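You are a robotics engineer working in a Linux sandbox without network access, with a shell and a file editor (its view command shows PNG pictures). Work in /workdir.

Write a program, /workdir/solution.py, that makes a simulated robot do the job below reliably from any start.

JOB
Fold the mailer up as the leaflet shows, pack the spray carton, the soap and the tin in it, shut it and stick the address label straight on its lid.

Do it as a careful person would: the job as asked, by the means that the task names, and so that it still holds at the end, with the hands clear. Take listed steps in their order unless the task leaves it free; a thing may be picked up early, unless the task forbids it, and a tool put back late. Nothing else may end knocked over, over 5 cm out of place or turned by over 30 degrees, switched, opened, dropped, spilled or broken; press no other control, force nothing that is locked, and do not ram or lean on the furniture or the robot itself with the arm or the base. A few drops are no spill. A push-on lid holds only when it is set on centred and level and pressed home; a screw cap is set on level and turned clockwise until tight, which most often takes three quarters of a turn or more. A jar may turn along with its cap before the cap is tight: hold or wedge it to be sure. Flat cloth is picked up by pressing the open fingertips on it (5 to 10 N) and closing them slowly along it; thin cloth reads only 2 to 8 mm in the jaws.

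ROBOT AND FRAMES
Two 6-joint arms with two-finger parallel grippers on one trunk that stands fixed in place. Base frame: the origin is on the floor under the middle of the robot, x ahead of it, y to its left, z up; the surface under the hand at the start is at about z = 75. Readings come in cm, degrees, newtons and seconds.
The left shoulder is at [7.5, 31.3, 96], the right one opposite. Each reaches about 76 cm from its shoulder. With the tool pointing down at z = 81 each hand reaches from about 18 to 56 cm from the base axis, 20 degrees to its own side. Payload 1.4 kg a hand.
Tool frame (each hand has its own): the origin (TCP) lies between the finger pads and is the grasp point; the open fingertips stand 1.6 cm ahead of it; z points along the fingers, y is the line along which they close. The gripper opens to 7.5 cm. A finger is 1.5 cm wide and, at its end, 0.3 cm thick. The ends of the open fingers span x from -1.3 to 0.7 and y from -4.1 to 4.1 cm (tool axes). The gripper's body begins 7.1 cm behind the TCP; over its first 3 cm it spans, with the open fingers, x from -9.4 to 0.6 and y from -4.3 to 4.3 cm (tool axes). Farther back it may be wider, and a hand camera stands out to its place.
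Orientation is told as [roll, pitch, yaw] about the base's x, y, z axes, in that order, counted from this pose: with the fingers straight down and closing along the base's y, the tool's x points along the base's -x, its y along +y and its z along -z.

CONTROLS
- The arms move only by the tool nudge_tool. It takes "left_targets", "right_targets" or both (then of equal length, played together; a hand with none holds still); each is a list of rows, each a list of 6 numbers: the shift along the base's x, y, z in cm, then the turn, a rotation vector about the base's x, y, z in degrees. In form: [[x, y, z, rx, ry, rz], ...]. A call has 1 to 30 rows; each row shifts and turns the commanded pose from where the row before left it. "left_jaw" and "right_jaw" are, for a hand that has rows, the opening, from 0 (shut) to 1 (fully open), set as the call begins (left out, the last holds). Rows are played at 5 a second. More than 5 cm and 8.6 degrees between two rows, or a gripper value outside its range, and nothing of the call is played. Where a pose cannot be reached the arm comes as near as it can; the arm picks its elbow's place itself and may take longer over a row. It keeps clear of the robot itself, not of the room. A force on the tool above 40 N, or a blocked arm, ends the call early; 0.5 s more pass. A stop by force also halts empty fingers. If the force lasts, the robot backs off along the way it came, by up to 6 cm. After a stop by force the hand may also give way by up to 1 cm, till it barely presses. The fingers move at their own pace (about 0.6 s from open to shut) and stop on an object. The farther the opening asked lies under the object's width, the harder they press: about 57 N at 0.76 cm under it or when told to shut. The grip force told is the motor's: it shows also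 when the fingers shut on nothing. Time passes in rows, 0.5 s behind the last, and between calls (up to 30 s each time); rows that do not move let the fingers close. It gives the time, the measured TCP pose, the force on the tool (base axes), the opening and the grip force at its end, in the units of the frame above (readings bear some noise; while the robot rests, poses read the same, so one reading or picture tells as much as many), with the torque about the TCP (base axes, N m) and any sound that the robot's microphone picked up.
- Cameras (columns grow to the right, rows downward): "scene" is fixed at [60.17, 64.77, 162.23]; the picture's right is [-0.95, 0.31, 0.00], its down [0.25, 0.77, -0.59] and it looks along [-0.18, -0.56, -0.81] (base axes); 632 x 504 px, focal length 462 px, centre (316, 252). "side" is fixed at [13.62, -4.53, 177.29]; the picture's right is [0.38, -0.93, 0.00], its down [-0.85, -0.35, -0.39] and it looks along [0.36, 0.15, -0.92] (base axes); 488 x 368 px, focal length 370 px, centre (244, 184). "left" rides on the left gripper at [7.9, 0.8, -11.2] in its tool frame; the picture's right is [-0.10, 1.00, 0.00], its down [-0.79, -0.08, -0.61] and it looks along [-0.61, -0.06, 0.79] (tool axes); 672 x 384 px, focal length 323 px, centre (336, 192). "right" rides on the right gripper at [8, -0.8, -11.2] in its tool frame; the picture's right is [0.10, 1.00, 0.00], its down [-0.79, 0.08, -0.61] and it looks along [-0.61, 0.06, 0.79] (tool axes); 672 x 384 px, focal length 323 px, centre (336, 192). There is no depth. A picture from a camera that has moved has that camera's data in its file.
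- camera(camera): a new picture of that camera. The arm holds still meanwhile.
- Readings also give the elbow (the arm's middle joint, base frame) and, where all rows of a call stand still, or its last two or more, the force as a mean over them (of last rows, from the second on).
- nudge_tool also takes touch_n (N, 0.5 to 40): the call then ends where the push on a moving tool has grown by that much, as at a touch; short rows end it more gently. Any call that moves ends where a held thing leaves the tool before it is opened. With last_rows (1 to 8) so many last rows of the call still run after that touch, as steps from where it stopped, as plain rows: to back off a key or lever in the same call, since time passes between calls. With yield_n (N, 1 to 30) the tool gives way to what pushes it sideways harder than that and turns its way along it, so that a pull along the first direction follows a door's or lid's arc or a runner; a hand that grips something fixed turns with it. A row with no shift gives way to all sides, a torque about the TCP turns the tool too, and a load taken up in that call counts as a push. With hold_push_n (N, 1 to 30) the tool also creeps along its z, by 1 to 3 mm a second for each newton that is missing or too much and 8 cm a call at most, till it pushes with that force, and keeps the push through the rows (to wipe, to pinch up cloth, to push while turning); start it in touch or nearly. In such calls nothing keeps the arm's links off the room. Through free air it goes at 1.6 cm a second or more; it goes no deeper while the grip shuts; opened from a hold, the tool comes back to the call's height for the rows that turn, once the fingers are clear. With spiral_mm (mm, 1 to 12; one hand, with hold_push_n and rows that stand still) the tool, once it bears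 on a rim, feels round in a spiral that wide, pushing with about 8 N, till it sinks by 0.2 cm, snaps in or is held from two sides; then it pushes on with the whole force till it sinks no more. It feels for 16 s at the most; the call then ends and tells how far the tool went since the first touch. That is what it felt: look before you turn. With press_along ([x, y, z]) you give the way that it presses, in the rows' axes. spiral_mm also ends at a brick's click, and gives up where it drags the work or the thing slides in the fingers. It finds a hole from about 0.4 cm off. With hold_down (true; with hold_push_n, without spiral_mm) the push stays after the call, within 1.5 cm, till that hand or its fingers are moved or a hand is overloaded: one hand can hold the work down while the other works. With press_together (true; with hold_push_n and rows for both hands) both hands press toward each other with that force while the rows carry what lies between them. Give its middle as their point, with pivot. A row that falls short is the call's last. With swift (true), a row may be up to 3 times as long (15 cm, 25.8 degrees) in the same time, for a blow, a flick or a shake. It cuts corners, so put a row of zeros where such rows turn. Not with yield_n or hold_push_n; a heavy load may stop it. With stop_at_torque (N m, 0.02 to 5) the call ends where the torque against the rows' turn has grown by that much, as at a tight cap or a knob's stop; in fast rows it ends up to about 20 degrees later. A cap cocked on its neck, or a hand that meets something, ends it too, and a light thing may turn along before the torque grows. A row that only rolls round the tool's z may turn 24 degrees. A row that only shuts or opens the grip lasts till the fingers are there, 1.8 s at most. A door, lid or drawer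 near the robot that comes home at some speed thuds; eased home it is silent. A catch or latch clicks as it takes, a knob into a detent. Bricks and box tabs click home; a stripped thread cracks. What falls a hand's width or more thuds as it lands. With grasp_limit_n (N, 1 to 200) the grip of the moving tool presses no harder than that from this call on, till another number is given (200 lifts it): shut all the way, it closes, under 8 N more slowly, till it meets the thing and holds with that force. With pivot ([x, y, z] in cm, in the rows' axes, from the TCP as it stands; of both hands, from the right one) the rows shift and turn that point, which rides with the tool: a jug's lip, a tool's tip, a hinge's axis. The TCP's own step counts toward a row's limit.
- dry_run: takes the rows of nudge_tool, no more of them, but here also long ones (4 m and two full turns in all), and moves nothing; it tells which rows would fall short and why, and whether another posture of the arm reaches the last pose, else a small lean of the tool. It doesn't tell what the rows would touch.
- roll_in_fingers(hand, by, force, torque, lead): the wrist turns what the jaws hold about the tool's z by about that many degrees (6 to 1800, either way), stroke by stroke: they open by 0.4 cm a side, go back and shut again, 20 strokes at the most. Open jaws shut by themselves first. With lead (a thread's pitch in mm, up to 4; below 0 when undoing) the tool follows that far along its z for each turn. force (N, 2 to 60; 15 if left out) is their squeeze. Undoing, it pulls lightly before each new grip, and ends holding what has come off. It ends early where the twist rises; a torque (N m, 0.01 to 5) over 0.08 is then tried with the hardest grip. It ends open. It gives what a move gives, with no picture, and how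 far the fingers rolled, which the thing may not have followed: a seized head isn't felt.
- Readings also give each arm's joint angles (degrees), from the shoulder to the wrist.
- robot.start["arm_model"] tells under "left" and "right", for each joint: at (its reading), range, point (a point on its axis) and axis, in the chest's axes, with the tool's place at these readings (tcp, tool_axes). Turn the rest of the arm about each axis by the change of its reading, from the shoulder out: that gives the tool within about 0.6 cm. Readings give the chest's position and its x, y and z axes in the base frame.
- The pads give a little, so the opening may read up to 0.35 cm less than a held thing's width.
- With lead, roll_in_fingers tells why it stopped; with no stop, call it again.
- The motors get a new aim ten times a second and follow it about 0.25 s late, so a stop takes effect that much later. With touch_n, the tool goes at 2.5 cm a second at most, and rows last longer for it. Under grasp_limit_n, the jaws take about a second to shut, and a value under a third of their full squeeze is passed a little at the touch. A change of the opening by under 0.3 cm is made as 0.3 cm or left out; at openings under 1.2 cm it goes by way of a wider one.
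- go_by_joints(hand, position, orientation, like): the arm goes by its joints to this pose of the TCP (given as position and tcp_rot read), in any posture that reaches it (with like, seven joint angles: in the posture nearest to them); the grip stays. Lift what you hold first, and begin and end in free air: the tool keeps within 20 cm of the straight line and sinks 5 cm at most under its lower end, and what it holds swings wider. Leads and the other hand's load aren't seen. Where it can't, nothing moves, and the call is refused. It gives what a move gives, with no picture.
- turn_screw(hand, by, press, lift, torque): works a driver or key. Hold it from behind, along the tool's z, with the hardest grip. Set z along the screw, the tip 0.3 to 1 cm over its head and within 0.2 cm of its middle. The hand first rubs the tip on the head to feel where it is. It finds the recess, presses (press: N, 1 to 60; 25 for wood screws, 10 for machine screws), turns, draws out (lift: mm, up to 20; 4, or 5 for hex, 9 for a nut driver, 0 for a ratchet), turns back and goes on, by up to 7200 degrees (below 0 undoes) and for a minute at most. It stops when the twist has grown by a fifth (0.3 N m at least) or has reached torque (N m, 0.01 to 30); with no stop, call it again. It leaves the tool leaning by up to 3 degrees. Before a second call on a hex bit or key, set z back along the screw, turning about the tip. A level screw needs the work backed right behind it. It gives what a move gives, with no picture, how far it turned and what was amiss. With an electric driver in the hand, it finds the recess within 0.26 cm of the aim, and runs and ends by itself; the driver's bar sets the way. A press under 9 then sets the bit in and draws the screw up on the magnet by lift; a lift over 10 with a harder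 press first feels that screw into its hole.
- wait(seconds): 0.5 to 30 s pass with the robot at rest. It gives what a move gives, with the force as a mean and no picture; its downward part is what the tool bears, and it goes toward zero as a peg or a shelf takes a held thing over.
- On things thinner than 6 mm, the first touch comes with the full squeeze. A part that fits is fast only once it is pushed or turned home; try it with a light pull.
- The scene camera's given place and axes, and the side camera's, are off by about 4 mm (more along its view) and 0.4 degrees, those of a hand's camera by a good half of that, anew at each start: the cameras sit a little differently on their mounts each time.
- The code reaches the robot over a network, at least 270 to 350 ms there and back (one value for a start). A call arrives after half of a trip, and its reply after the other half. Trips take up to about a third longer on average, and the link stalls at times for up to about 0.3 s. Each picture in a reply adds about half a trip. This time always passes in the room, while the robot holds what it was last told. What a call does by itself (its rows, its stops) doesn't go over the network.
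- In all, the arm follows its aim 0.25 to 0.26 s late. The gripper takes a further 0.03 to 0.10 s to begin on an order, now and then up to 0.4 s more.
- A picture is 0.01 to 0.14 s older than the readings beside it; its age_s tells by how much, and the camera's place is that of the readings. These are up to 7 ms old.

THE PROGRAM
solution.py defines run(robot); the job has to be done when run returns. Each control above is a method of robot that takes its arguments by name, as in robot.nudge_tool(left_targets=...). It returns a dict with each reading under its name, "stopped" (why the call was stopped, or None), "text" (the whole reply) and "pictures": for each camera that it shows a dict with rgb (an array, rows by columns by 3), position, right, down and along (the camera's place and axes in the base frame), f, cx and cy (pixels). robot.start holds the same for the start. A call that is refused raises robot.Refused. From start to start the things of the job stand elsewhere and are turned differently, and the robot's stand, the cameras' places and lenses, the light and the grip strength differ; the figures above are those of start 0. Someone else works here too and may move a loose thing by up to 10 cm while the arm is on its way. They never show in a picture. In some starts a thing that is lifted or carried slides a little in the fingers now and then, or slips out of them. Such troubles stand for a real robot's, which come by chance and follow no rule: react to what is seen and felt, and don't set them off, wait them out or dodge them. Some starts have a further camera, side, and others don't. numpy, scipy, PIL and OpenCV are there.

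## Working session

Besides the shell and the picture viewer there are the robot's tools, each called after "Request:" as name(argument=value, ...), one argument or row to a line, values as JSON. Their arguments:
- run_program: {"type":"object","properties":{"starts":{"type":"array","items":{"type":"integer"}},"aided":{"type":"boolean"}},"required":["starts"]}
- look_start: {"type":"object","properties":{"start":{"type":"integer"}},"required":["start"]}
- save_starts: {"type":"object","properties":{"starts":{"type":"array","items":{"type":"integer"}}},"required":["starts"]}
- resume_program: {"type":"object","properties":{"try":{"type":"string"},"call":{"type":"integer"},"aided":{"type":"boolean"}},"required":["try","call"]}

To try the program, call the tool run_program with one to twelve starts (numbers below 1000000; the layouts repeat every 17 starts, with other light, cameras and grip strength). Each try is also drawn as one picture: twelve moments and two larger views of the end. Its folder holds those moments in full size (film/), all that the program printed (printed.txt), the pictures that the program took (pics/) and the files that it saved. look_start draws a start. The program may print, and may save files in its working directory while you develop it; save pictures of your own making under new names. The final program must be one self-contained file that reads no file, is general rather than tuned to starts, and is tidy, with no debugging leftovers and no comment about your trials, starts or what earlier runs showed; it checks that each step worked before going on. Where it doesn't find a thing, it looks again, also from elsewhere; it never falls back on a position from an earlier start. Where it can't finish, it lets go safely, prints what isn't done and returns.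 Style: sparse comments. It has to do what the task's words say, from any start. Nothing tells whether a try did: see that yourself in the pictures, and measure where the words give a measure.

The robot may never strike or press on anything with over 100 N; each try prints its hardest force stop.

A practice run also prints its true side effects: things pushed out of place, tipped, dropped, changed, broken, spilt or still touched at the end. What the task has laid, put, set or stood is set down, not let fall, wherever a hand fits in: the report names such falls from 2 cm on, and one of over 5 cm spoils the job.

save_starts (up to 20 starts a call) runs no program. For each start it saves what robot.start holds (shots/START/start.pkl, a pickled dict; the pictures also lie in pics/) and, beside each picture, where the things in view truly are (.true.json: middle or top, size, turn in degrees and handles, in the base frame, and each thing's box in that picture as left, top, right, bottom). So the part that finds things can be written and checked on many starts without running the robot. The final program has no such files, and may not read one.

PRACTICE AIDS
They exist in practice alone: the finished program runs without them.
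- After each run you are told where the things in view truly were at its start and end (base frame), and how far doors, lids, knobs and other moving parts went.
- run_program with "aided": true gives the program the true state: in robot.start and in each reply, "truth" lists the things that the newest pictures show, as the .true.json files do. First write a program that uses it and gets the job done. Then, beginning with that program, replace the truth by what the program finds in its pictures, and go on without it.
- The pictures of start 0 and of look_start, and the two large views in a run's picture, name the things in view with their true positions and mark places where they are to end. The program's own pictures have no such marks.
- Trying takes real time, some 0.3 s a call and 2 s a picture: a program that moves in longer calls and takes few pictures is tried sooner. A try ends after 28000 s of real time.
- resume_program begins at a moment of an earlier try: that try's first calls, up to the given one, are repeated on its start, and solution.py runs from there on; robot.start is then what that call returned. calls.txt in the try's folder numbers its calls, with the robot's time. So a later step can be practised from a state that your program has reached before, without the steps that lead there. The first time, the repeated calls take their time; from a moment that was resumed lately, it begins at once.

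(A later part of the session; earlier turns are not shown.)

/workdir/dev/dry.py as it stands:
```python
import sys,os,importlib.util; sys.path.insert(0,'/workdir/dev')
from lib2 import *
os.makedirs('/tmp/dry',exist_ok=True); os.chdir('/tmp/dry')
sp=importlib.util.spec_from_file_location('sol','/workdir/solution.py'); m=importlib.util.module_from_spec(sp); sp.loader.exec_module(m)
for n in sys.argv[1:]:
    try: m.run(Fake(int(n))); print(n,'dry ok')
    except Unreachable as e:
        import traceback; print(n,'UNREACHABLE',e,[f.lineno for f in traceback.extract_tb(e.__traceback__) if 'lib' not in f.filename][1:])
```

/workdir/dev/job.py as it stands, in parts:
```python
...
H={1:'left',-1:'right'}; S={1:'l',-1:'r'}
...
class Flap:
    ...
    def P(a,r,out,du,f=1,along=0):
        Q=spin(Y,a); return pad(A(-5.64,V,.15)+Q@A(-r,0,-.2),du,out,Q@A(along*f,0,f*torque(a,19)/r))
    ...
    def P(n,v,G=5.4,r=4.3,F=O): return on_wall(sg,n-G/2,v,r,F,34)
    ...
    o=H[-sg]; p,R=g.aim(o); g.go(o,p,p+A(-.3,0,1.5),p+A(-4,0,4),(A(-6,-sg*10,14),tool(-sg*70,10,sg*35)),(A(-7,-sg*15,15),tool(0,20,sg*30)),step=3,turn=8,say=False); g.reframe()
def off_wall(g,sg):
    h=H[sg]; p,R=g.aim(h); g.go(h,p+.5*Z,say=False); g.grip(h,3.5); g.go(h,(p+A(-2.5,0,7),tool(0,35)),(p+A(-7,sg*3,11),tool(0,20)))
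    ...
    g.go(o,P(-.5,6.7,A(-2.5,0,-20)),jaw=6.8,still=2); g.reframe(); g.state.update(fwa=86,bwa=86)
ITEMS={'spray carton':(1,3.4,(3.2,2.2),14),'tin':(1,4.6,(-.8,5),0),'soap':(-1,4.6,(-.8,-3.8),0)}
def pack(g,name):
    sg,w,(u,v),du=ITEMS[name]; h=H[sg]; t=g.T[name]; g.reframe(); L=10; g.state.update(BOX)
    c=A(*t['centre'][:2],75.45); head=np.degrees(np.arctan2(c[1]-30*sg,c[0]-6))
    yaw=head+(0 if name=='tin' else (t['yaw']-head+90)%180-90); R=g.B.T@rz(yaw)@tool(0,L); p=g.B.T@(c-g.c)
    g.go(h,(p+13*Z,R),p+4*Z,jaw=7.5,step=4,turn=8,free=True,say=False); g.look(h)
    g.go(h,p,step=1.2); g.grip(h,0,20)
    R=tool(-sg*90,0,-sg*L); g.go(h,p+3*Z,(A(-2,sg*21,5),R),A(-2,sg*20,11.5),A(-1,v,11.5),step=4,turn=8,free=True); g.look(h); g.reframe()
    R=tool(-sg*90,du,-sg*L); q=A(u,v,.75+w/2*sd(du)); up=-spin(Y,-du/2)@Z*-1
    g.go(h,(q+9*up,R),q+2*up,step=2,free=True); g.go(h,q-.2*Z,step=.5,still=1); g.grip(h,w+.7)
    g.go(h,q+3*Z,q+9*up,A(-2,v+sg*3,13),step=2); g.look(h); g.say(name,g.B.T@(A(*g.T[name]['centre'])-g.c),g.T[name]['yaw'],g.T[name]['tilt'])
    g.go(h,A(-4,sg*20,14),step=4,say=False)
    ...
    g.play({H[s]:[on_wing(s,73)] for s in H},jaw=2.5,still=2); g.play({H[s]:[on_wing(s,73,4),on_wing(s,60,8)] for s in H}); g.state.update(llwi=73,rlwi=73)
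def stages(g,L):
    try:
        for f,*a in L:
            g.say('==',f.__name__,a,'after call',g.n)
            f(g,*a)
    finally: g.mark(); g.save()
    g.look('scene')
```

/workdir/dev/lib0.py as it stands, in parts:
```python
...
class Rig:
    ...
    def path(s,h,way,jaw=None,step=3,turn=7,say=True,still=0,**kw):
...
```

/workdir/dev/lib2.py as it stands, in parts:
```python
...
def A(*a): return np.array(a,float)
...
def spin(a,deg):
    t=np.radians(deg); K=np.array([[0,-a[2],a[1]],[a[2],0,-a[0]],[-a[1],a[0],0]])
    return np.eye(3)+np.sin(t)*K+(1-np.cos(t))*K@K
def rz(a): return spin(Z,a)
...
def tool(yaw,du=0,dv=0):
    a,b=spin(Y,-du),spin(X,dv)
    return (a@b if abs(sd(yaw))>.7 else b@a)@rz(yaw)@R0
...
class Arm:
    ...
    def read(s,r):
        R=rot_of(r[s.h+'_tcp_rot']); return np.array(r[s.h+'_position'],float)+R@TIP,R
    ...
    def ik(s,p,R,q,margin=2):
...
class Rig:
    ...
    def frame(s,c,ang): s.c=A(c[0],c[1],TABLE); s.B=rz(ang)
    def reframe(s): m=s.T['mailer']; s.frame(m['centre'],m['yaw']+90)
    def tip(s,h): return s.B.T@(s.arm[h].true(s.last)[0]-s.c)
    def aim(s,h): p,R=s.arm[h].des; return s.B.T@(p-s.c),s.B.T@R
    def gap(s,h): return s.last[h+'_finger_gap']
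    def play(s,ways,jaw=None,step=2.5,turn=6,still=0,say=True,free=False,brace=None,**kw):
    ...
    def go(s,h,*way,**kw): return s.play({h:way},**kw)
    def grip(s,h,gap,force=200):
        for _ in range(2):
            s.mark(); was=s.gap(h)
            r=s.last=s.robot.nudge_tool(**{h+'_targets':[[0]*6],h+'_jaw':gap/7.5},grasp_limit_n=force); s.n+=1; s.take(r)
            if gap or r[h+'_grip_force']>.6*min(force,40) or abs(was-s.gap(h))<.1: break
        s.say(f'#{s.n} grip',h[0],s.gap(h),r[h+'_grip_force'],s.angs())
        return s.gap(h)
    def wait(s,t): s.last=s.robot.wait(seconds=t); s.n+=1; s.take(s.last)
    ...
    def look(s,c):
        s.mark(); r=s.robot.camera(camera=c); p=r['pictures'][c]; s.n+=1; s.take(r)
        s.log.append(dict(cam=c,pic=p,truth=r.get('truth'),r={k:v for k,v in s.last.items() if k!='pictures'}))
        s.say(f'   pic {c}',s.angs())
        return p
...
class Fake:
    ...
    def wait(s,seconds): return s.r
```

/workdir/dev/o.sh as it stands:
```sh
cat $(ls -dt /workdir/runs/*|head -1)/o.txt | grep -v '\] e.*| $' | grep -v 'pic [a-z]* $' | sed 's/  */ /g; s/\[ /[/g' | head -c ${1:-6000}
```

```bash
cd /workdir; python3 - <<'E'
s=open('dev/job.py').read()
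s=s.replace("def off_wall(g,sg):",'''def settle(g,target):
    g.reframe(); a0=np.degrees(np.arctan2(g.B[1,0],g.B[0,0])); d=g.B.T@(A(*target,75)-g.c); P={s:g.tip(H[s]) for s in H}
    g.play({H[s]:[(rz(-a0*t)@P[s]+d*t,rz(-a0*t)@tool(0,45),-2*Z) for t in(0,.25,.5,.75,1)] for s in H},step=1,turn=3,still=1)
    c,B=g.c+g.B@d,np.eye(3); g.c,g.B=c,B
    g.play({H[s]:[g.aim(H[s])[0]] for s in H},jaw=2.6,still=2,grasp_limit_n=200)
    g.play({H[s]:[g.aim(H[s])[0]+A(-2,0,3),(g.aim(H[s])[0]+A(-4,0,8),tool(0,35)),(A(-5,s*14,13),tool(0,20))] for s in H}); g.reframe()
def off_wall(g,sg):''')
s=s.replace("(3.2,2.2),14)","(3,2.2),14)").replace("g.go(h,q+3*Z,q+9*up","g.go(h,q+3*up,q+9*up")
open('dev/job.py','w').write(s)
s=open('dev/lib2.py').read()
s=s.replace("def reframe(s): m=s.T['mailer']; s.frame","def reframe(s):\n        if isinstance(s.robot,Fake) and s.c.any(): return\n        m=s.T['mailer']; s.frame")
open('dev/lib2.py','w').write(s)
E
cat > solution.py <<'E'
import sys; sys.path.insert(0,'/workdir/dev')
from job import *
def run(robot):
    g=Rig(robot,69,164)
    stages(g,[(settle,(37,5)),(pack,'soap'),(pack,'tin'),(pack,'spray carton'),(wings,),(park,1,-1)])
E
python3 dev/dry.py 3
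```

```text
  L 148 l 11 finger-:fwa[8-11] finger-:lbea[1-6] finger-:lfea[1-11] tip-:lbea[1-7] tip-:lfea[7-11]
  L 148 r 9 finger+:fwa[6-9] finger+:rfea[3-9] finger-:fwa[6-7] finger-:rbea[1-2] finger-:rfea[5-9] tip+:rfea[4-9] tip-:rbea[1-3]
  L 150 l 1 finger-:lfea[1-1]
  L 151 l 8 finger-:lfea[1-2]
  L 193 l 8 finger+:li[1-1]
  L 201 l 1 tip+:llwi[1-1] tip-:llwi[1-1]
  L 201 r 1 tip+:rlwi[1-1] tip-:rlwi[1-1]
  L 203 l 12 tip+:llwi[1-2]
  L 203 r 12 tip+:rlwi[1-1] tip-:rlwi[1-4]
3 dry ok
```

Request:
resume_program(
  try="069_start3",
  call=164,
  aided=true,
)

```text
start 3: the program ran to its end; ended at 523 s after 53 calls; force stops 2, the hardest at 42 N; side effects: none; picture: runs/070_start3/film.png
truly, at the start (base frame, cm): mailer middle [40.2, 9.3, 75.1], turned -89.0 degrees; spray carton middle [42.0, 47.9, 75.9], turned -149.0 degrees; mailer inside top [40.6, 9.3, 75.3], turned -89.0 degrees; soap middle [31.4, -19.2, 75.8], turned 57.0 degrees; tin middle [29.3, 31.5, 75.8], turned 24.0 degrees; address label middle [54.8, -23.6, 82.5], turned -67.0 degrees; mailer left front ear middle [30.9, 21.1, 75.1], turned to -0.0 degrees (shut 90.0, open 0.0); mailer right front ear middle [31.5, -2.9, 75.1], turned to -0.0 degrees (shut 90.0, open 0.0); mailer left outer wall middle [39.9, 22.6, 75.1], turned to -0.0 degrees (shut 90.0, open 0.0); mailer left wall top middle [39.8, 26.3, 75.1], turned to 0.0 degrees (shut 90.0, open 0.0); mailer left inner wall middle [39.7, 30.1, 75.1], turned to 0.0 degrees (shut 90.0, open 0.0); mailer front wall middle [31.1, 9.1, 75.1], turned to 0.0 degrees (shut 90.0, open 0.0); mailer right wall top middle [40.6, -7.8, 75.1], turned to 0.0 degrees (shut 90.0, open 0.0); mailer right outer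 wall middle [40.5, -4.0, 75.1], turned to -0.0 degrees (shut 90.0, open 0.0); mailer right inner wall middle [40.6, -11.5, 75.1], turned to 0.0 degrees (shut 90.0, open 0.0); mailer left back ear middle [48.9, 21.5, 75.1], turned to 0.0 degrees (shut 90.0, open 0.0)
truly, at the end (base frame, cm): mailer middle [36.3, 4.6, 75.1], turned -85.0 degrees; spray carton middle [39.1, 7.1, 77.2], turned 102.0 degrees; mailer inside top [36.7, 4.7, 75.3], turned -85.0 degrees; soap middle [36.5, 0.3, 76.1], turned 93.0 degrees; tin middle [35.2, 9.3, 76.1], turned -64.0 degrees; address label middle [54.8, -23.6, 82.5], turned -67.0 degrees; mailer left lid wing middle [38.9, 14.6, 87.6], turned to 67.4 degrees (shut 90.0, open 0.0); mailer left wall top middle [35.4, 14.1, 82.1], turned to 86.8 degrees (shut 90.0, open 0.0); mailer left front ear middle [32.2, 13.8, 78.5], turned to 89.5 degrees (shut 90.0, open 0.0); mailer left outer wall middle [35.3, 14.4, 78.6], turned to 89.6 degrees (shut 90.0, open 0.0); mailer left inner wall middle [35.4, 13.7, 78.7], turned to 92.6 degrees (shut 90.0, open 0.0); mailer left back ear middle [38.5, 14.4, 78.5], turned to 89.5 degrees (shut 90.0, open 0.0); mailer right lid wing middle [40.5, -4.3, 87.6], turned to 76.6 degrees (shut 90.0, open 0.0); mailer right wall top middle [37.1, -4.9, 82.1], turned to 89.3 degrees (shut 90.0, open 0.0); mailer right front ear middle [34.0, -5.1, 78.5], turned to 89.5 degrees (shut 90.0, open 0.0); mailer right outer wall middle [37.2, -5.2, 78.6], turned to 89.6 degrees (shut 90.0, open 0.0)
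truly, parts that move: mailer left front ear turns from 90 (shut) to 0 (open) degrees: -0 at the start, -0 to 103.3 on the way, 89.5 at the end; mailer right front ear turns from 90 (shut) to 0 (open) degrees: -0 at the start, -0 to 102.9 on the way, 89.5 at the end; mailer left outer wall turns from 90 (shut) to 0 (open) degrees: -0 at the start, -0 to 90.5 on the way, 89.6 at the end; mailer left wall top turns from 90 (shut) to 0 (open) degrees: 0 at the start, 0 to 88.4 on the way, 86.8 at the end; mailer left inner wall turns from 90 (shut) to 0 (open) degrees: 0 at the start, 0 to 118.4 on the way, 92.6 at the end; mailer front wall turns from 90 (shut) to 0 (open) degrees: 0 at the start, 0 to 92.5 on the way, 89.3 at the end; mailer right wall top turns from 90 (shut) to 0 (open) degrees: 0 at the start, 0 to 95.7 on the way, 89.3 at the end; mailer right outer wall turns from 90 (shut) to 0 (open) degrees: -0 at the start, -0 to 90.7 on the way, 89.6 at the end
```

```bash
cd /workdir; sh dev/o.sh 9000
```

```text
== settle [(37, 5)] after call 164
#165 l [-2. 8.7 1.3] e [0.2 0.3 0.1] F [5 -1 0] g 0.9 | @=(37.2, 5.3, 75.3, 0, 1) bwa=86 fwa=88 lbea=90 lfea=90 liwa=92 lowa=90 lwto=88 rbea=90 rfea=90 riwa=90 rlwi=1 rowa=90 rwto=91
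#166 l [2.3 9.8 1.3] e [0. -0.1 0.3] F [3 0 -2] g 2.61 | @=(37.1, 5.4, 75.1, 0, 0) lwto=87 rwto=90
== pack ['soap'] after call 167
#170 r [-5.7 -24.6 0.5] e [-0. -0.2 -0.1] F [1 1 2] g 7.45 | fwa=89
#171 grip r 4.58 16.2 
 !! 174 ['the right forearm leant on something, up to 10 N']
#174 r [-0.8 -3.8 2.8] e [3.3 2.9 3.4] F [-1 0 5] g 4.58 | @=(37.1, 5.5, 75.8, 0, 7) bwa=89 li=1
 !! 175 ['the right forearm leant on something, up to 10 N']
#175 r [-0.8 -3.8 0.5] e [0.5 0.2 0.3] F [2 1 3] g 4.58 | @=(37.0, 5.3, 75.3, 0, 2) bwa=87
#176 grip r 5.28 0.0 @=(37.0, 5.4, 75.4, 0, 3)
#177 r [-2. -6.8 13. ] e [0.1 0. 0.4] F [5 4 0] g 5.28 | @=(37.0, 5.4, 75.1, -1, 0) li=-1
soap [-0.3 -4.3 1.1] 86.0 0
== pack ['tin'] after call 179
#183 grip l 4.41 16.5 
#184 l [-1. 5. 11.5] e [-0.4 0.1 -0.3] F [-4 3 -1] g 4.41 | bwa=89 tfl=-1
 !! 186 ['the left forearm leant on something, up to 8 N']
#186 l [-0.8 5. 2.8] e [3.6 -2.1 2.6] F [0 0 5] g 4.41 | @=(37.0, 5.4, 75.4, -1, 3) li=-2
 !! 187 ['the left forearm leant on something, up to 10 N']
#187 l [-0.8 5. 0.5] e [0.7 -0.2 0.4] F [0 0 4] g 4.44 | @=(37.1, 5.4, 75.1, -1, 0) bwa=88 li=-8
#188 grip l 5.31 0.1 @=(37.0, 5.4, 75.2, -1, 0)
#189 l [-2. 8. 13.] e [0.5 -0.2 0.5] F [5 -4 1] g 5.34 | @=(36.8, 5.4, 75.1, 0, 0) li=-1 rwto=89
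tin [-0.48 4.59 1.1 ] -69.0 0
== pack ['spray carton'] after call 191
 pic left bwa=89
#195 grip l 3.36 16.5 
#198 l [2.8 2.2 3.1] e [0.4 -0.2 -0. ] F [0 -2 2] g 3.36 | li=-2
#200 grip l 4.06 0.0 li=-3
#201 l [-2. 5.2 13. ] e [0.1 -0.2 0.6] F [4 -1 0] g 4.06 | li=-2
spray carton [3.1 2.2 2.2] 97.0 47
== wings [] after call 203
#206 l [5.6 12.6 14.2] e [-0.2 -0.1 -0.5] F [-2 0 1] g 0.23 | @=(36.9, 5.2, 75.1, 2, 0) rlwi=2
#207 l [2.3 10.6 14.2] e [-0.5 0.3 -0.4] F [4 0 0] g 0.23 | @=(36.6, 5.2, 75.3, 4, 2) llwi=57 rlwi=32
#208 l [2.4 6.5 14.2] e [-0.5 0.7 -0. ] F [-3 2 0] g 0.23 | @=(36.2, 4.9, 75.2, 4, 0) li=-1 llwi=121 rlwi=46
#210 l [1.9 9.9 14.2] e [-0.6 0.6 -0.6] F [2 -2 0] g 0.23 | @=(36.3, 5.0, 75.2, 5, 0) llwi=67 rlwi=75
#211 l [2. 10. 14.2] e [-0.7 0.3 -0.5] F [3 -4 0] g 0.23 | @=(36.2, 4.7, 75.2, 5, 0) li=-2 llwi=64 rlwi=129 tfl=-4
#213 l [1.9 9.8 14.2] e [-0.7 0.2 -0.6] F [-2 1 -2] g 0.23 | @=(36.2, 4.6, 75.2, 5, 0) liwa=93 llwi=67 rlwi=77
#214 l [1.9 9.8 14.2] e [-0.5 0.1 -0.5] F [-1 0 0] g 2.52 | @=(36.3, 4.6, 75.1, 5, 0) li=-1
#215 l [-2. 13.1 20.5] e [-0.1 0.3 -0. ] F [-2 -1 -3] g 2.52 | tfl=-1
== park [1, -1] after call 215
```

```bash
cd /workdir; tail -2 runs/070*/calls.txt; python3 - <<'E'
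s=open('dev/job.py').read()
s=s.replace("def stages(g,L):",'''def on_lid(lid,tuck,s,v,off=.2):
    corner=A(5.64,v,7.04)+spin(Y,-lid)@Z*10.97
    return corner+spin(Y,-lid-(tuck if s>0 else 0))@A(off,0,s)
def crease_tuck(g,sg):
    h=H[sg]; g.reframe()
    def P(lid,tuck,F=O,back=0): R=tool(-sg*90,lid+tuck,-sg*30); return on_lid(lid,tuck,4.5,sg*2,0)-R[:,2]*back,R,F
    g.go(h,(A(3,sg*18,28),P(0,0)[1]),P(0,0,back=5),jaw=4,step=4,turn=8,free=True); g.look(h); g.go(h,P(0,0),step=1.5); g.grip(h,0,40)
    F=A(2,0,-5)
    g.go(h,P(0,0,-5*Z),*[P(-15*min(1,t/50),t,F) for t in range(10,61,10)],turn=5,still=1)
    g.go(h,*[P(-15,t,F) for t in range(70,121,10)],turn=5,still=1); g.wait(20)
    g.go(h,*[P(l,t,-3*Z) for l,t in((-12,105),(-8,90),(-4,75))],turn=5,still=1)
    g.go(h,P(-4,75)); g.grip(h,3); g.go(h,P(-4,75,back=5),(A(-6,sg*8,25),tool(-sg*90,30,-sg*25))); g.state.update(tuck=72)
def caliper(sg,lid,tuck,s=4,gap=None,du=None,F=O):
    a,b=on_lid(lid,tuck,s,sg),on_lid(lid,tuck,-s,sg); d=b-a
    R=tool(-sg*90,np.degrees(np.arctan2(d[2],d[0])) if du is None else du,-sg*20)
    return a+R[:,1]*sg*(gap or np.linalg.norm(d))/2,R,F
def shut(g,sg):
    h=H[sg]; g.reframe()
    def push(lid,tuck,du=0,gap=7.5,F=O): return caliper(sg,lid,tuck,4.2,gap,du,F)
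    p,R,_=push(0,72); g.go(h,(p+4*Z,R),p+Z,jaw=7.5,free=True); g.look(h)
    for l,t in((0,75),(10,85),(20,92),(30,100),(40,106)): g.go(h,push(l,t,F=-3*Z),step=.7,still=1)
    g.go(h,caliper(sg,42,116,4.2),jaw=4.9,step=.4,turn=3,still=1,grasp_limit_n=200); g.look(H[-sg])
    for l in(50,57,63): g.go(h,caliper(sg,l,116,4.2),step=.7,still=1)
    g.look(H[-sg])
def stages(g,L):''')
open('dev/job.py','w').write(s)
E
cat > solution.py <<'E'
import sys; sys.path.insert(0,'/workdir/dev')
from job import *
def watch(g): g.go('right',(A(-4,-24,16),tool(70,0,35)),step=4,turn=8)
def run(robot):
    g=Rig(robot,70,216)
    stages(g,[(watch,),(crease_tuck,1),(shut,1)])
E
python3 dev/dry.py 3
```

```text
216 522.6 s nudge_tool
217 523.0 s camera
3 UNREACHABLE left [ 38.73  24.01 102.17] z[ 0.03 -0.47 -0.88] q[  2.44  12.75  77.23  86.    62.21 -78.94] [6, 234, 212]
```

```bash
cd /workdir; python3 - <<'E'
s=open('dev/job.py').read()
s=s.replace("R=tool(-sg*90,lid+tuck,-sg*30); return on_lid(lid,tuck,4.5","R=tool(-sg*90,lid+tuck,-sg*40); return on_lid(lid,tuck,4.5")
s=s.replace("g.go(h,(A(3,sg*18,28),P(0,0)[1]),P(0,0,back=5),jaw=4,step=4,turn=8,free=True); g.look(h); g.go(h,P(0,0),step=1.5); g.grip(h,0,40)","g.go(h,(A(-2,sg*18,25),P(0,25)[1]),P(0,8,back=5),jaw=4,step=4,turn=8,free=True); g.look(h); g.go(h,P(0,6),step=1.5); g.grip(h,0,40)")
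s=s.replace("P(0,0,-5*Z),*[P(-15*min(1,t/50),t,F) for t in range(10,61,10)]","P(0,6,-5*Z),*[P(-15*min(1,t/50),t,F) for t in range(20,61,10)]")
open('dev/job.py','w').write(s)
E
python3 dev/dry.py 3
```

```text
  L 214 l 12 finger+:tuck[1-11] tip+:tuck[1-12] tip-:tuck[3-12]
3 UNREACHABLE left [40.8   7.4  93.03] z[ 0.76 -0.64 -0.07] q[ 38.5   23.94 163.75 -86.    88.39 -86.88] [6, 234, 215]
```

```bash
cd /workdir; python3 - <<'E'
import sys; sys.path.insert(0,'dev')
from job import *
f=Fake(3)
for x0,y0 in((36,5),(40,5),(36,-2),(40,-2),(40,12)):
  for sg in(1,-1):
    for out in (0,20,40,55):
      a=f.arm[H[sg]]; q=a.q; ok=[]
      for t in range(30,-1,-2):
        R=tool(-sg*90,t,-sg*out); p=on_lid(0,t,4.5,sg*2,0)+A(x0,y0,75)-R[:,2]*5
        q,e=a.ik(p,R,q)
        if e<.15 and q[2]>36: ok.append(t)
      q=a.q;hi=[]
      for t in range(30,140,5):
        R=tool(-sg*90,t-15,-sg*out); p=on_lid(-15,t,4.5,sg*2,0)+A(x0,y0,75)
        q,e=a.ik(p,R,q)
        if e<.15 and q[2]>36: hi.append(t); qq=q
      print(x0,y0,sg,out,min(ok,default=None),max(hi,default=None),np.round(qq))
E
```

```text
36 5 1 0 14 100 [ 60.  29. 142. -71. 150. -81.]
36 5 1 20 2 100 [ 54.  25. 156. -85. 124. -85.]
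36 5 1 40 0 95 [ 40.  14. 163. -80.  90. -84.]
36 5 1 55 0 95 [ 28.  17. 164. -84.  63. -85.]
36 5 -1 0 24 105 [ 67.  45. 119. -74. 157. -90.]
36 5 -1 20 8 105 [ 64.  39. 135. -84. 134. -90.]
36 5 -1 40 0 100 [ 55.  29. 146. -82. 105. -86.]
36 5 -1 55 0 100 [ 46.  29. 150. -86.  81. -86.]
40 5 1 0 16 105 [ 54.  39. 137. -85. 144. -90.]
40 5 1 20 6 100 [ 47.  27. 150. -82. 117. -86.]
40 5 1 40 0 95 [ 34.  18. 156. -76.  84. -84.]
40 5 1 55 0 95 [ 24.  20. 155. -79.  59. -85.]
40 5 -1 0 28 110 [ 62.  54. 112. -86. 152. -99.]
40 5 -1 20 14 105 [ 58.  41. 130. -81. 128. -90.]
40 5 -1 40 0 100 [ 49.  32. 140. -78.  99. -86.]
40 5 -1 55 0 100 [ 41.  32. 143. -82.  76. -87.]
36 -2 1 0 20 105 [ 65.  42. 126. -79. 155. -90.]
36 -2 1 20 6 100 [ 61.  30. 142. -76. 131. -84.]
36 -2 1 40 0 100 [ 52.  27. 152. -86. 101. -86.]
36 -2 1 55 0 95 [ 41.  21. 154. -80.  76. -83.]
36 -2 -1 0 16 105 [ 63.  39. 136. -85. 153. -90.]
36 -2 -1 20 4 100 [ 57.  27. 150. -81. 127. -85.]
36 -2 -1 40 0 95 [ 45.  17. 159. -78.  95. -83.]
36 -2 -1 55 0 95 [ 34.  19. 160. -83.  69. -84.]
40 -2 1 0 24 105 [ 60.  44. 121. -76. 150. -90.]
40 -2 1 20 10 105 [ 55.  39. 136. -85. 125. -90.]
40 -2 1 40 0 100 [ 46.  30. 146. -82.  96. -86.]
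40 -2 1 55 0 100 [ 36.  30. 147. -84.  71. -87.]
40 -2 -1 0 20 105 [ 57.  41. 130. -81. 147. -90.]
40 -2 -1 20 8 100 [ 51.  29. 145. -78. 121. -85.]
40 -2 -1 40 0 100 [ 40.  27. 152. -86.  90. -87.]
40 -2 -1 55 0 95 [ 29.  22. 152. -78.  64. -85.]
40 12 1 0 12 100 [ 46.  26. 150. -79. 136. -85.]
40 12 1 20 6 95 [ 35.  14. 160. -74. 105. -84.]
40 12 1 40 0 95 [ 20.  14. 163. -79.  70. -86.]
40 12 1 55 0 95 [  9.  18. 160. -79.  43. -88.]
40 12 -1 0 None 110 [  66.   62.   92.  -76.  155. -101.]
40 12 -1 20 22 110 [ 63.  53. 112. -81. 133. -96.]
40 12 -1 40 4 110 [ 56.  48. 125. -86. 106. -94.]
40 12 -1 55 0 105 [ 49.  41. 130. -81.  84. -90.]
```

```bash
cd /workdir; python3 - <<'E'
s=open('dev/job.py').read()
s=s.replace("*[P(-15*min(1,t/50),t,F) for t in range(20,61,10)]","*[P(-28*min(1,t/70),t,F) for t in range(20,71,10)]")
s=s.replace("*[P(-15,t,F) for t in range(70,121,10)]","*[P(-28,t,F) for t in (80,90,100,106)]").replace("F=A(2,0,-5)","F=A(-.5,0,-8)")
s=s.replace("((-12,105),(-8,90),(-4,75))","((-20,92),(-10,78),(0,64))").replace("g.go(h,P(-4,75)); g.grip(h,3); g.go(h,P(-4,75,back=5)","g.go(h,P(0,64)); g.grip(h,3); g.go(h,P(0,64,back=5)").replace("g.state.update(tuck=72)","g.state.update(tuck=64)")
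s=s.replace("p,R,_=push(0,72)","p,R,_=push(0,64,8)").replace("((0,75),(10,85),(20,92),(30,100),(40,106)): g.go(h,push(l,t,F=-3*Z)","((0,68),(10,80),(20,92),(30,100),(40,106)): g.go(h,push(l,t,8,F=-3*Z)")
open('dev/job.py','w').write(s)
E
python3 dev/dry.py 3
```

```text
  L 214 l 14 finger+:tuck[1-14] finger-:tuck[3-14] tip+:tuck[1-3] tip-:tuck[3-14]
  L 215 l 8 finger+:tuck[1-7] finger-:tuck[1-5] tip+:li[7-8] tip+:tuck[2-8] tip-:li[6-8] tip-:tuck[1-7]
  L 216 l 4 tip+:tuck[1-2] tip-:li[1-1] tip-:tuck[1-2]
  L 226 l 2 tip-:tuck[2-2]
  L 226 l 5 finger-:tuck[2-3] tip-:tuck[1-3]
  L 226 l 4 tip+:li[3-4] tip+:tuck[3-4]
  L 226 l 4 finger+:tuck[1-4] tip+:li[1-1] tip+:tuck[1-2]
  L 226 l 3 finger+:tuck[1-3] slide:tuck[3-3]
  L 227 l 3 finger+:tuck[1-3] slide:tuck[1-3]
  L 228 l 2 finger+:tuck[1-2] slide:tuck[1-1]
3 dry ok
```

Request:
resume_program(
  try="070_start3",
  call=216,
  aided=true,
)

```text
start 3: the program ran to its end; ended at 589 s after 26 calls; force stops 0; side effects: order box lid is still touched; order box flap is still touched; picture: runs/071_start3/film.png
truly, at the start (base frame, cm): mailer middle [40.2, 9.3, 75.1], turned -89.0 degrees; spray carton middle [42.0, 47.9, 75.9], turned -149.0 degrees; mailer inside top [40.6, 9.3, 75.3], turned -89.0 degrees; soap middle [31.4, -19.2, 75.8], turned 57.0 degrees; tin middle [29.3, 31.5, 75.8], turned 24.0 degrees; address label middle [54.8, -23.6, 82.5], turned -67.0 degrees; mailer left front ear middle [30.9, 21.1, 75.1], turned to -0.0 degrees (shut 90.0, open 0.0); mailer right front ear middle [31.5, -2.9, 75.1], turned to -0.0 degrees (shut 90.0, open 0.0); mailer left outer wall middle [39.9, 22.6, 75.1], turned to -0.0 degrees (shut 90.0, open 0.0); mailer left wall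 top middle [39.8, 26.3, 75.1], turned to 0.0 degrees (shut 90.0, open 0.0); mailer left inner wall middle [39.7, 30.1, 75.1], turned to 0.0 degrees (shut 90.0, open 0.0); mailer front wall middle [31.1, 9.1, 75.1], turned to 0.0 degrees (shut 90.0, open 0.0); mailer right wall top middle [40.6, -7.8, 75.1], turned to 0.0 degrees (shut 90.0, open 0.0); mailer right outer wall middle [40.5, -4.0, 75.1], turned to -0.0 degrees (shut 90.0, open 0.0); mailer right inner wall middle [40.6, -11.5, 75.1], turned to 0.0 degrees (shut 90.0, open 0.0); mailer left back ear middle [48.9, 21.5, 75.1], turned to 0.0 degrees (shut 90.0, open 0.0)
truly, at the end (base frame, cm): mailer middle [33.0, 4.2, 75.1], turned -81.0 degrees; spray carton middle [35.6, 6.9, 77.1], turned 104.0 degrees; mailer inside top [33.4, 4.2, 75.3], turned -81.0 degrees; soap middle [33.4, -0.1, 76.1], turned 99.0 degrees; tin middle [31.7, 8.9, 76.1], turned -61.0 degrees; address label middle [54.8, -23.6, 82.5], turned -67.0 degrees; mailer lid middle [36.6, 4.7, 87.2], turned to 18.3 degrees (shut 90.0, open 0.0); mailer tuck flap middle [31.8, 4.0, 91.9], turned to 79.5 degrees (shut 90.0, open 0.0); mailer left lid wing middle [33.0, 14.0, 86.4], turned to 66.3 degrees (shut 90.0, open 0.0); mailer back wall middle [38.5, 5.0, 78.6], turned to 91.1 degrees (shut 90.0, open 0.0); mailer right lid wing middle [35.8, -4.9, 86.4], turned to 75.2 degrees (shut 90.0, open 0.0); mailer left wall top middle [31.5, 13.6, 82.0], turned to 91.1 degrees (shut 90.0, open 0.0); mailer front wall middle [27.4, 3.3, 78.6], turned to 89.6 degrees (shut 90.0, open 0.0); mailer right wall top middle [34.5, -5.2, 82.0], turned to 91.1 degrees (shut 90.0, open 0.0); mailer left inner wall middle [31.6, 13.3, 78.6], turned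 to 89.3 degrees (shut 90.0, open 0.0); mailer left outer wall middle [31.5, 13.9, 78.6], turned to 89.6 degrees (shut 90.0, open 0.0)
truly, parts that move: mailer left front ear turns from 90 (shut) to 0 (open) degrees: -0 at the start, -0 to 89.5 on the way, 89.5 at the end; mailer right front ear turns from 90 (shut) to 0 (open) degrees: -0 at the start, -0 to 89.5 on the way, 89.5 at the end; mailer left outer wall turns from 90 (shut) to 0 (open) degrees: -0 at the start, -0 to 89.6 on the way, 89.6 at the end; mailer left wall top turns from 90 (shut) to 0 (open) degrees: 0 at the start, 0 to 91.1 on the way, 91.1 at the end; mailer left inner wall turns from 90 (shut) to 0 (open) degrees: 0 at the start, 0 to 92.7 on the way, 89.3 at the end; mailer front wall turns from 90 (shut) to 0 (open) degrees: 0 at the start, 0 to 89.6 on the way, 89.6 at the end; mailer right wall top turns from 90 (shut) to 0 (open) degrees: 0 at the start, 0 to 91.1 on the way, 91.1 at the end; mailer right outer wall turns from 90 (shut) to 0 (open) degrees: -0 at the start, -0 to 89.8 on the way, 89.6 at the end
```

```bash
cd /workdir; sh dev/o.sh 9000; python3 dev/mont.py last 3 0.65
```

```text
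== watch [] after call 216
#217 r [-4. -24. 16.] e [-0.2 -0.2 -0.1] F [-4 1 -2] g 2.52 | @=(36.3, 4.6, 75.1, 5, 0) bwa=89 fwa=89 lbea=90 lfea=90 li=-1 liwa=93 llwi=67 lowa=90 lwto=87 rbea=90 rfea=90 riwa=90 rlwi=77 rowa=90 rwto=89 tfl=-1
== crease_tuck [1] after call 217
#220 l [5.2 2. 22.5] e [0.2 -0.1 0.2] F [-1 1 2] g 4.03 | bwa=90
#221 grip l 0.23 34.8 @=(36.4, 4.5, 75.1, 6, 0) li=1 rlwi=76 tfl=4
#222 l [7.8 2. 20.1] e [-0.1 -0.1 -0.1] F [3 1 8] g 0.23 | @=(36.6, 4.6, 76.7, 6, 16) fwa=90 li=2 tfl=57
#223 l [6.4 2. 17.7] e [-0.3 -0.3 -0.6] F [0 -1 7] g 0.23 | @=(36.4, 4.7, 76.7, 5, 16) tfl=93
#225 l [1.6 2. 20. ] e [-0.1 -0.1 -0.7] F [2 0 0] g 0.23 | @=(36.2, 4.6, 75.2, 6, 0) li=3 tfl=61
#226 l [1.6 2. 20. ] e [-0. 0.1 -0.5] F [1 -1 0] g 0.23 | @=(36.3, 4.8, 75.2, 7, 1) li=2 tfl=60
#227 grip l 3.02 0.1 @=(36.3, 4.8, 75.1, 7, 0) li=1 tfl=55
== shut [1] after call 228
#231 l [5.5 1. 20.3] e [-0.4 0.1 -0.1] F [3 -2 2] g 7.51 | li=3 tfl=68
#232 l [3.2 1. 18.6] e [-0.2 0.1 -0.3] F [4 -3 2] g 7.48 | bwa=91 li=10 tfl=80
#233 l [1.6 1. 16.5] e [-0. -0.1 0. ] F [3 -1 2] g 7.48 | li=15 tfl=93
#234 l [0.5 1. 14.5] e [0.2 0.1 -0.3] F [4 -2 1] g 7.51 | @=(35.8, 4.8, 75.1, 9, 0) li=7 tfl=56
#235 l [-0.2 1. 12.6] e [0.5 0. -0.2] F [2 1 3] g 7.51 | @=(35.3, 4.8, 75.1, 9, 0) li=8 tfl=58
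#236 l [-1.1 1. 11.8] e [1. -0.1 0.5] F [4 -3 2] g 5.1 | @=(33.6, 4.4, 75.2, 9, 0) li=9 tfl=63
#238 l [-1.7 1. 10.8] e [1.2 -0.1 1. ] F [4 -2 3] g 5.1 | li=16 tfl=65
#239 l [-2.1 1. 9.9] e [1.9 -0.1 1.9] F [4 -1 6] g 5.1 | @=(33.7, 4.4, 75.3, 9, 1) li=17 liwa=91 llwi=66 lwto=89 tfl=72
#240 l [-2.4 1. 9.1] e [2.4 -0.4 2.5] F [3 0 10] g 5.1 | @=(33.0, 4.2, 75.2, 9, 0) li=18 liwa=89 lwto=91 rwto=91 tfl=79
 pic scene @=(33.0, 4.2, 75.1, 9, 0) rlwi=75
/workdir/runs/071_start3 5
```

View /tmp/m.png

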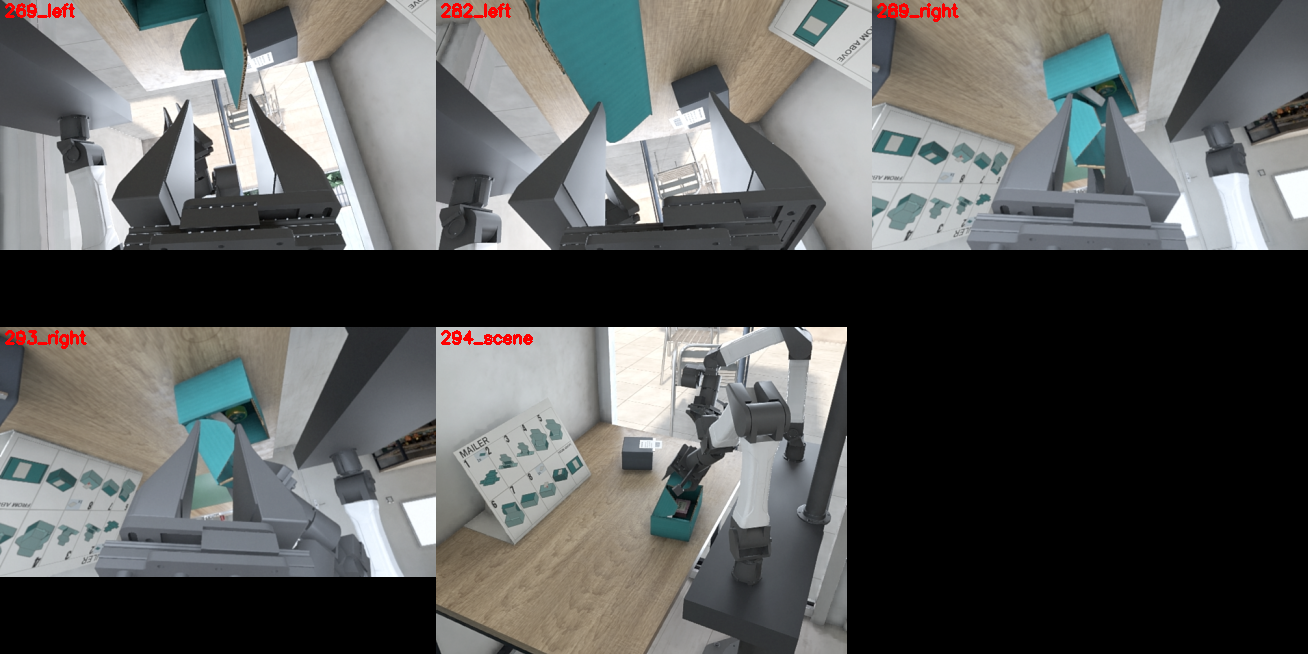

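```bash
cd /workdir; ls; ls dev; wc -l dev/*.py; cat solution.py; cat dev/o.sh
```

```text
dev
pics
runs
shots
solution.py
start0
__pycache__
calib.py
dry.py
e1.py
e10.py
e11.py
e12.py
e13.py
e14.py
e15.py
e2.py
e3.py
e4.py
e5.py
e6.py
e7.py
e8.py
e9.py
errmodel.py
job.py
job_old.py
kin.py
lay.py
lib0.py
lib1.py
lib2.py
model.py
mont.py
o.sh
reach.py
rect.py
   63 dev/calib.py
    8 dev/dry.py
   19 dev/e1.py
   26 dev/e10.py
   27 dev/e11.py
   31 dev/e12.py
   32 dev/e13.py
   36 dev/e14.py
   42 dev/e15.py
   29 dev/e2.py
   19 dev/e3.py
   18 dev/e4.py
   23 dev/e5.py
   35 dev/e6.py
   20 dev/e7.py
   23 dev/e8.py
   26 dev/e9.py
   47 dev/errmodel.py
  236 dev/job.py
  100 dev/job_old.py
   42 dev/kin.py
   30 dev/lay.py
   38 dev/lib0.py
  116 dev/lib1.py
  172 dev/lib2.py
   45 dev/model.py
   21 dev/mont.py
   21 dev/reach.py
   43 dev/rect.py
 1388 total
import sys; sys.path.insert(0,'/workdir/dev')
from job import *
def watch(g): g.go('right',(A(-4,-24,16),tool(70,0,35)),step=4,turn=8)
def run(robot):
    g=Rig(robot,70,216)
    stages(g,[(watch,),(crease_tuck,1),(shut,1)])
cat $(ls -dt /workdir/runs/*|head -1)/o.txt | grep -v '\] e.*| $' | grep -v 'pic [a-z]* $' | sed 's/  */ /g; s/\[ /[/g' | head -c ${1:-6000}
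```

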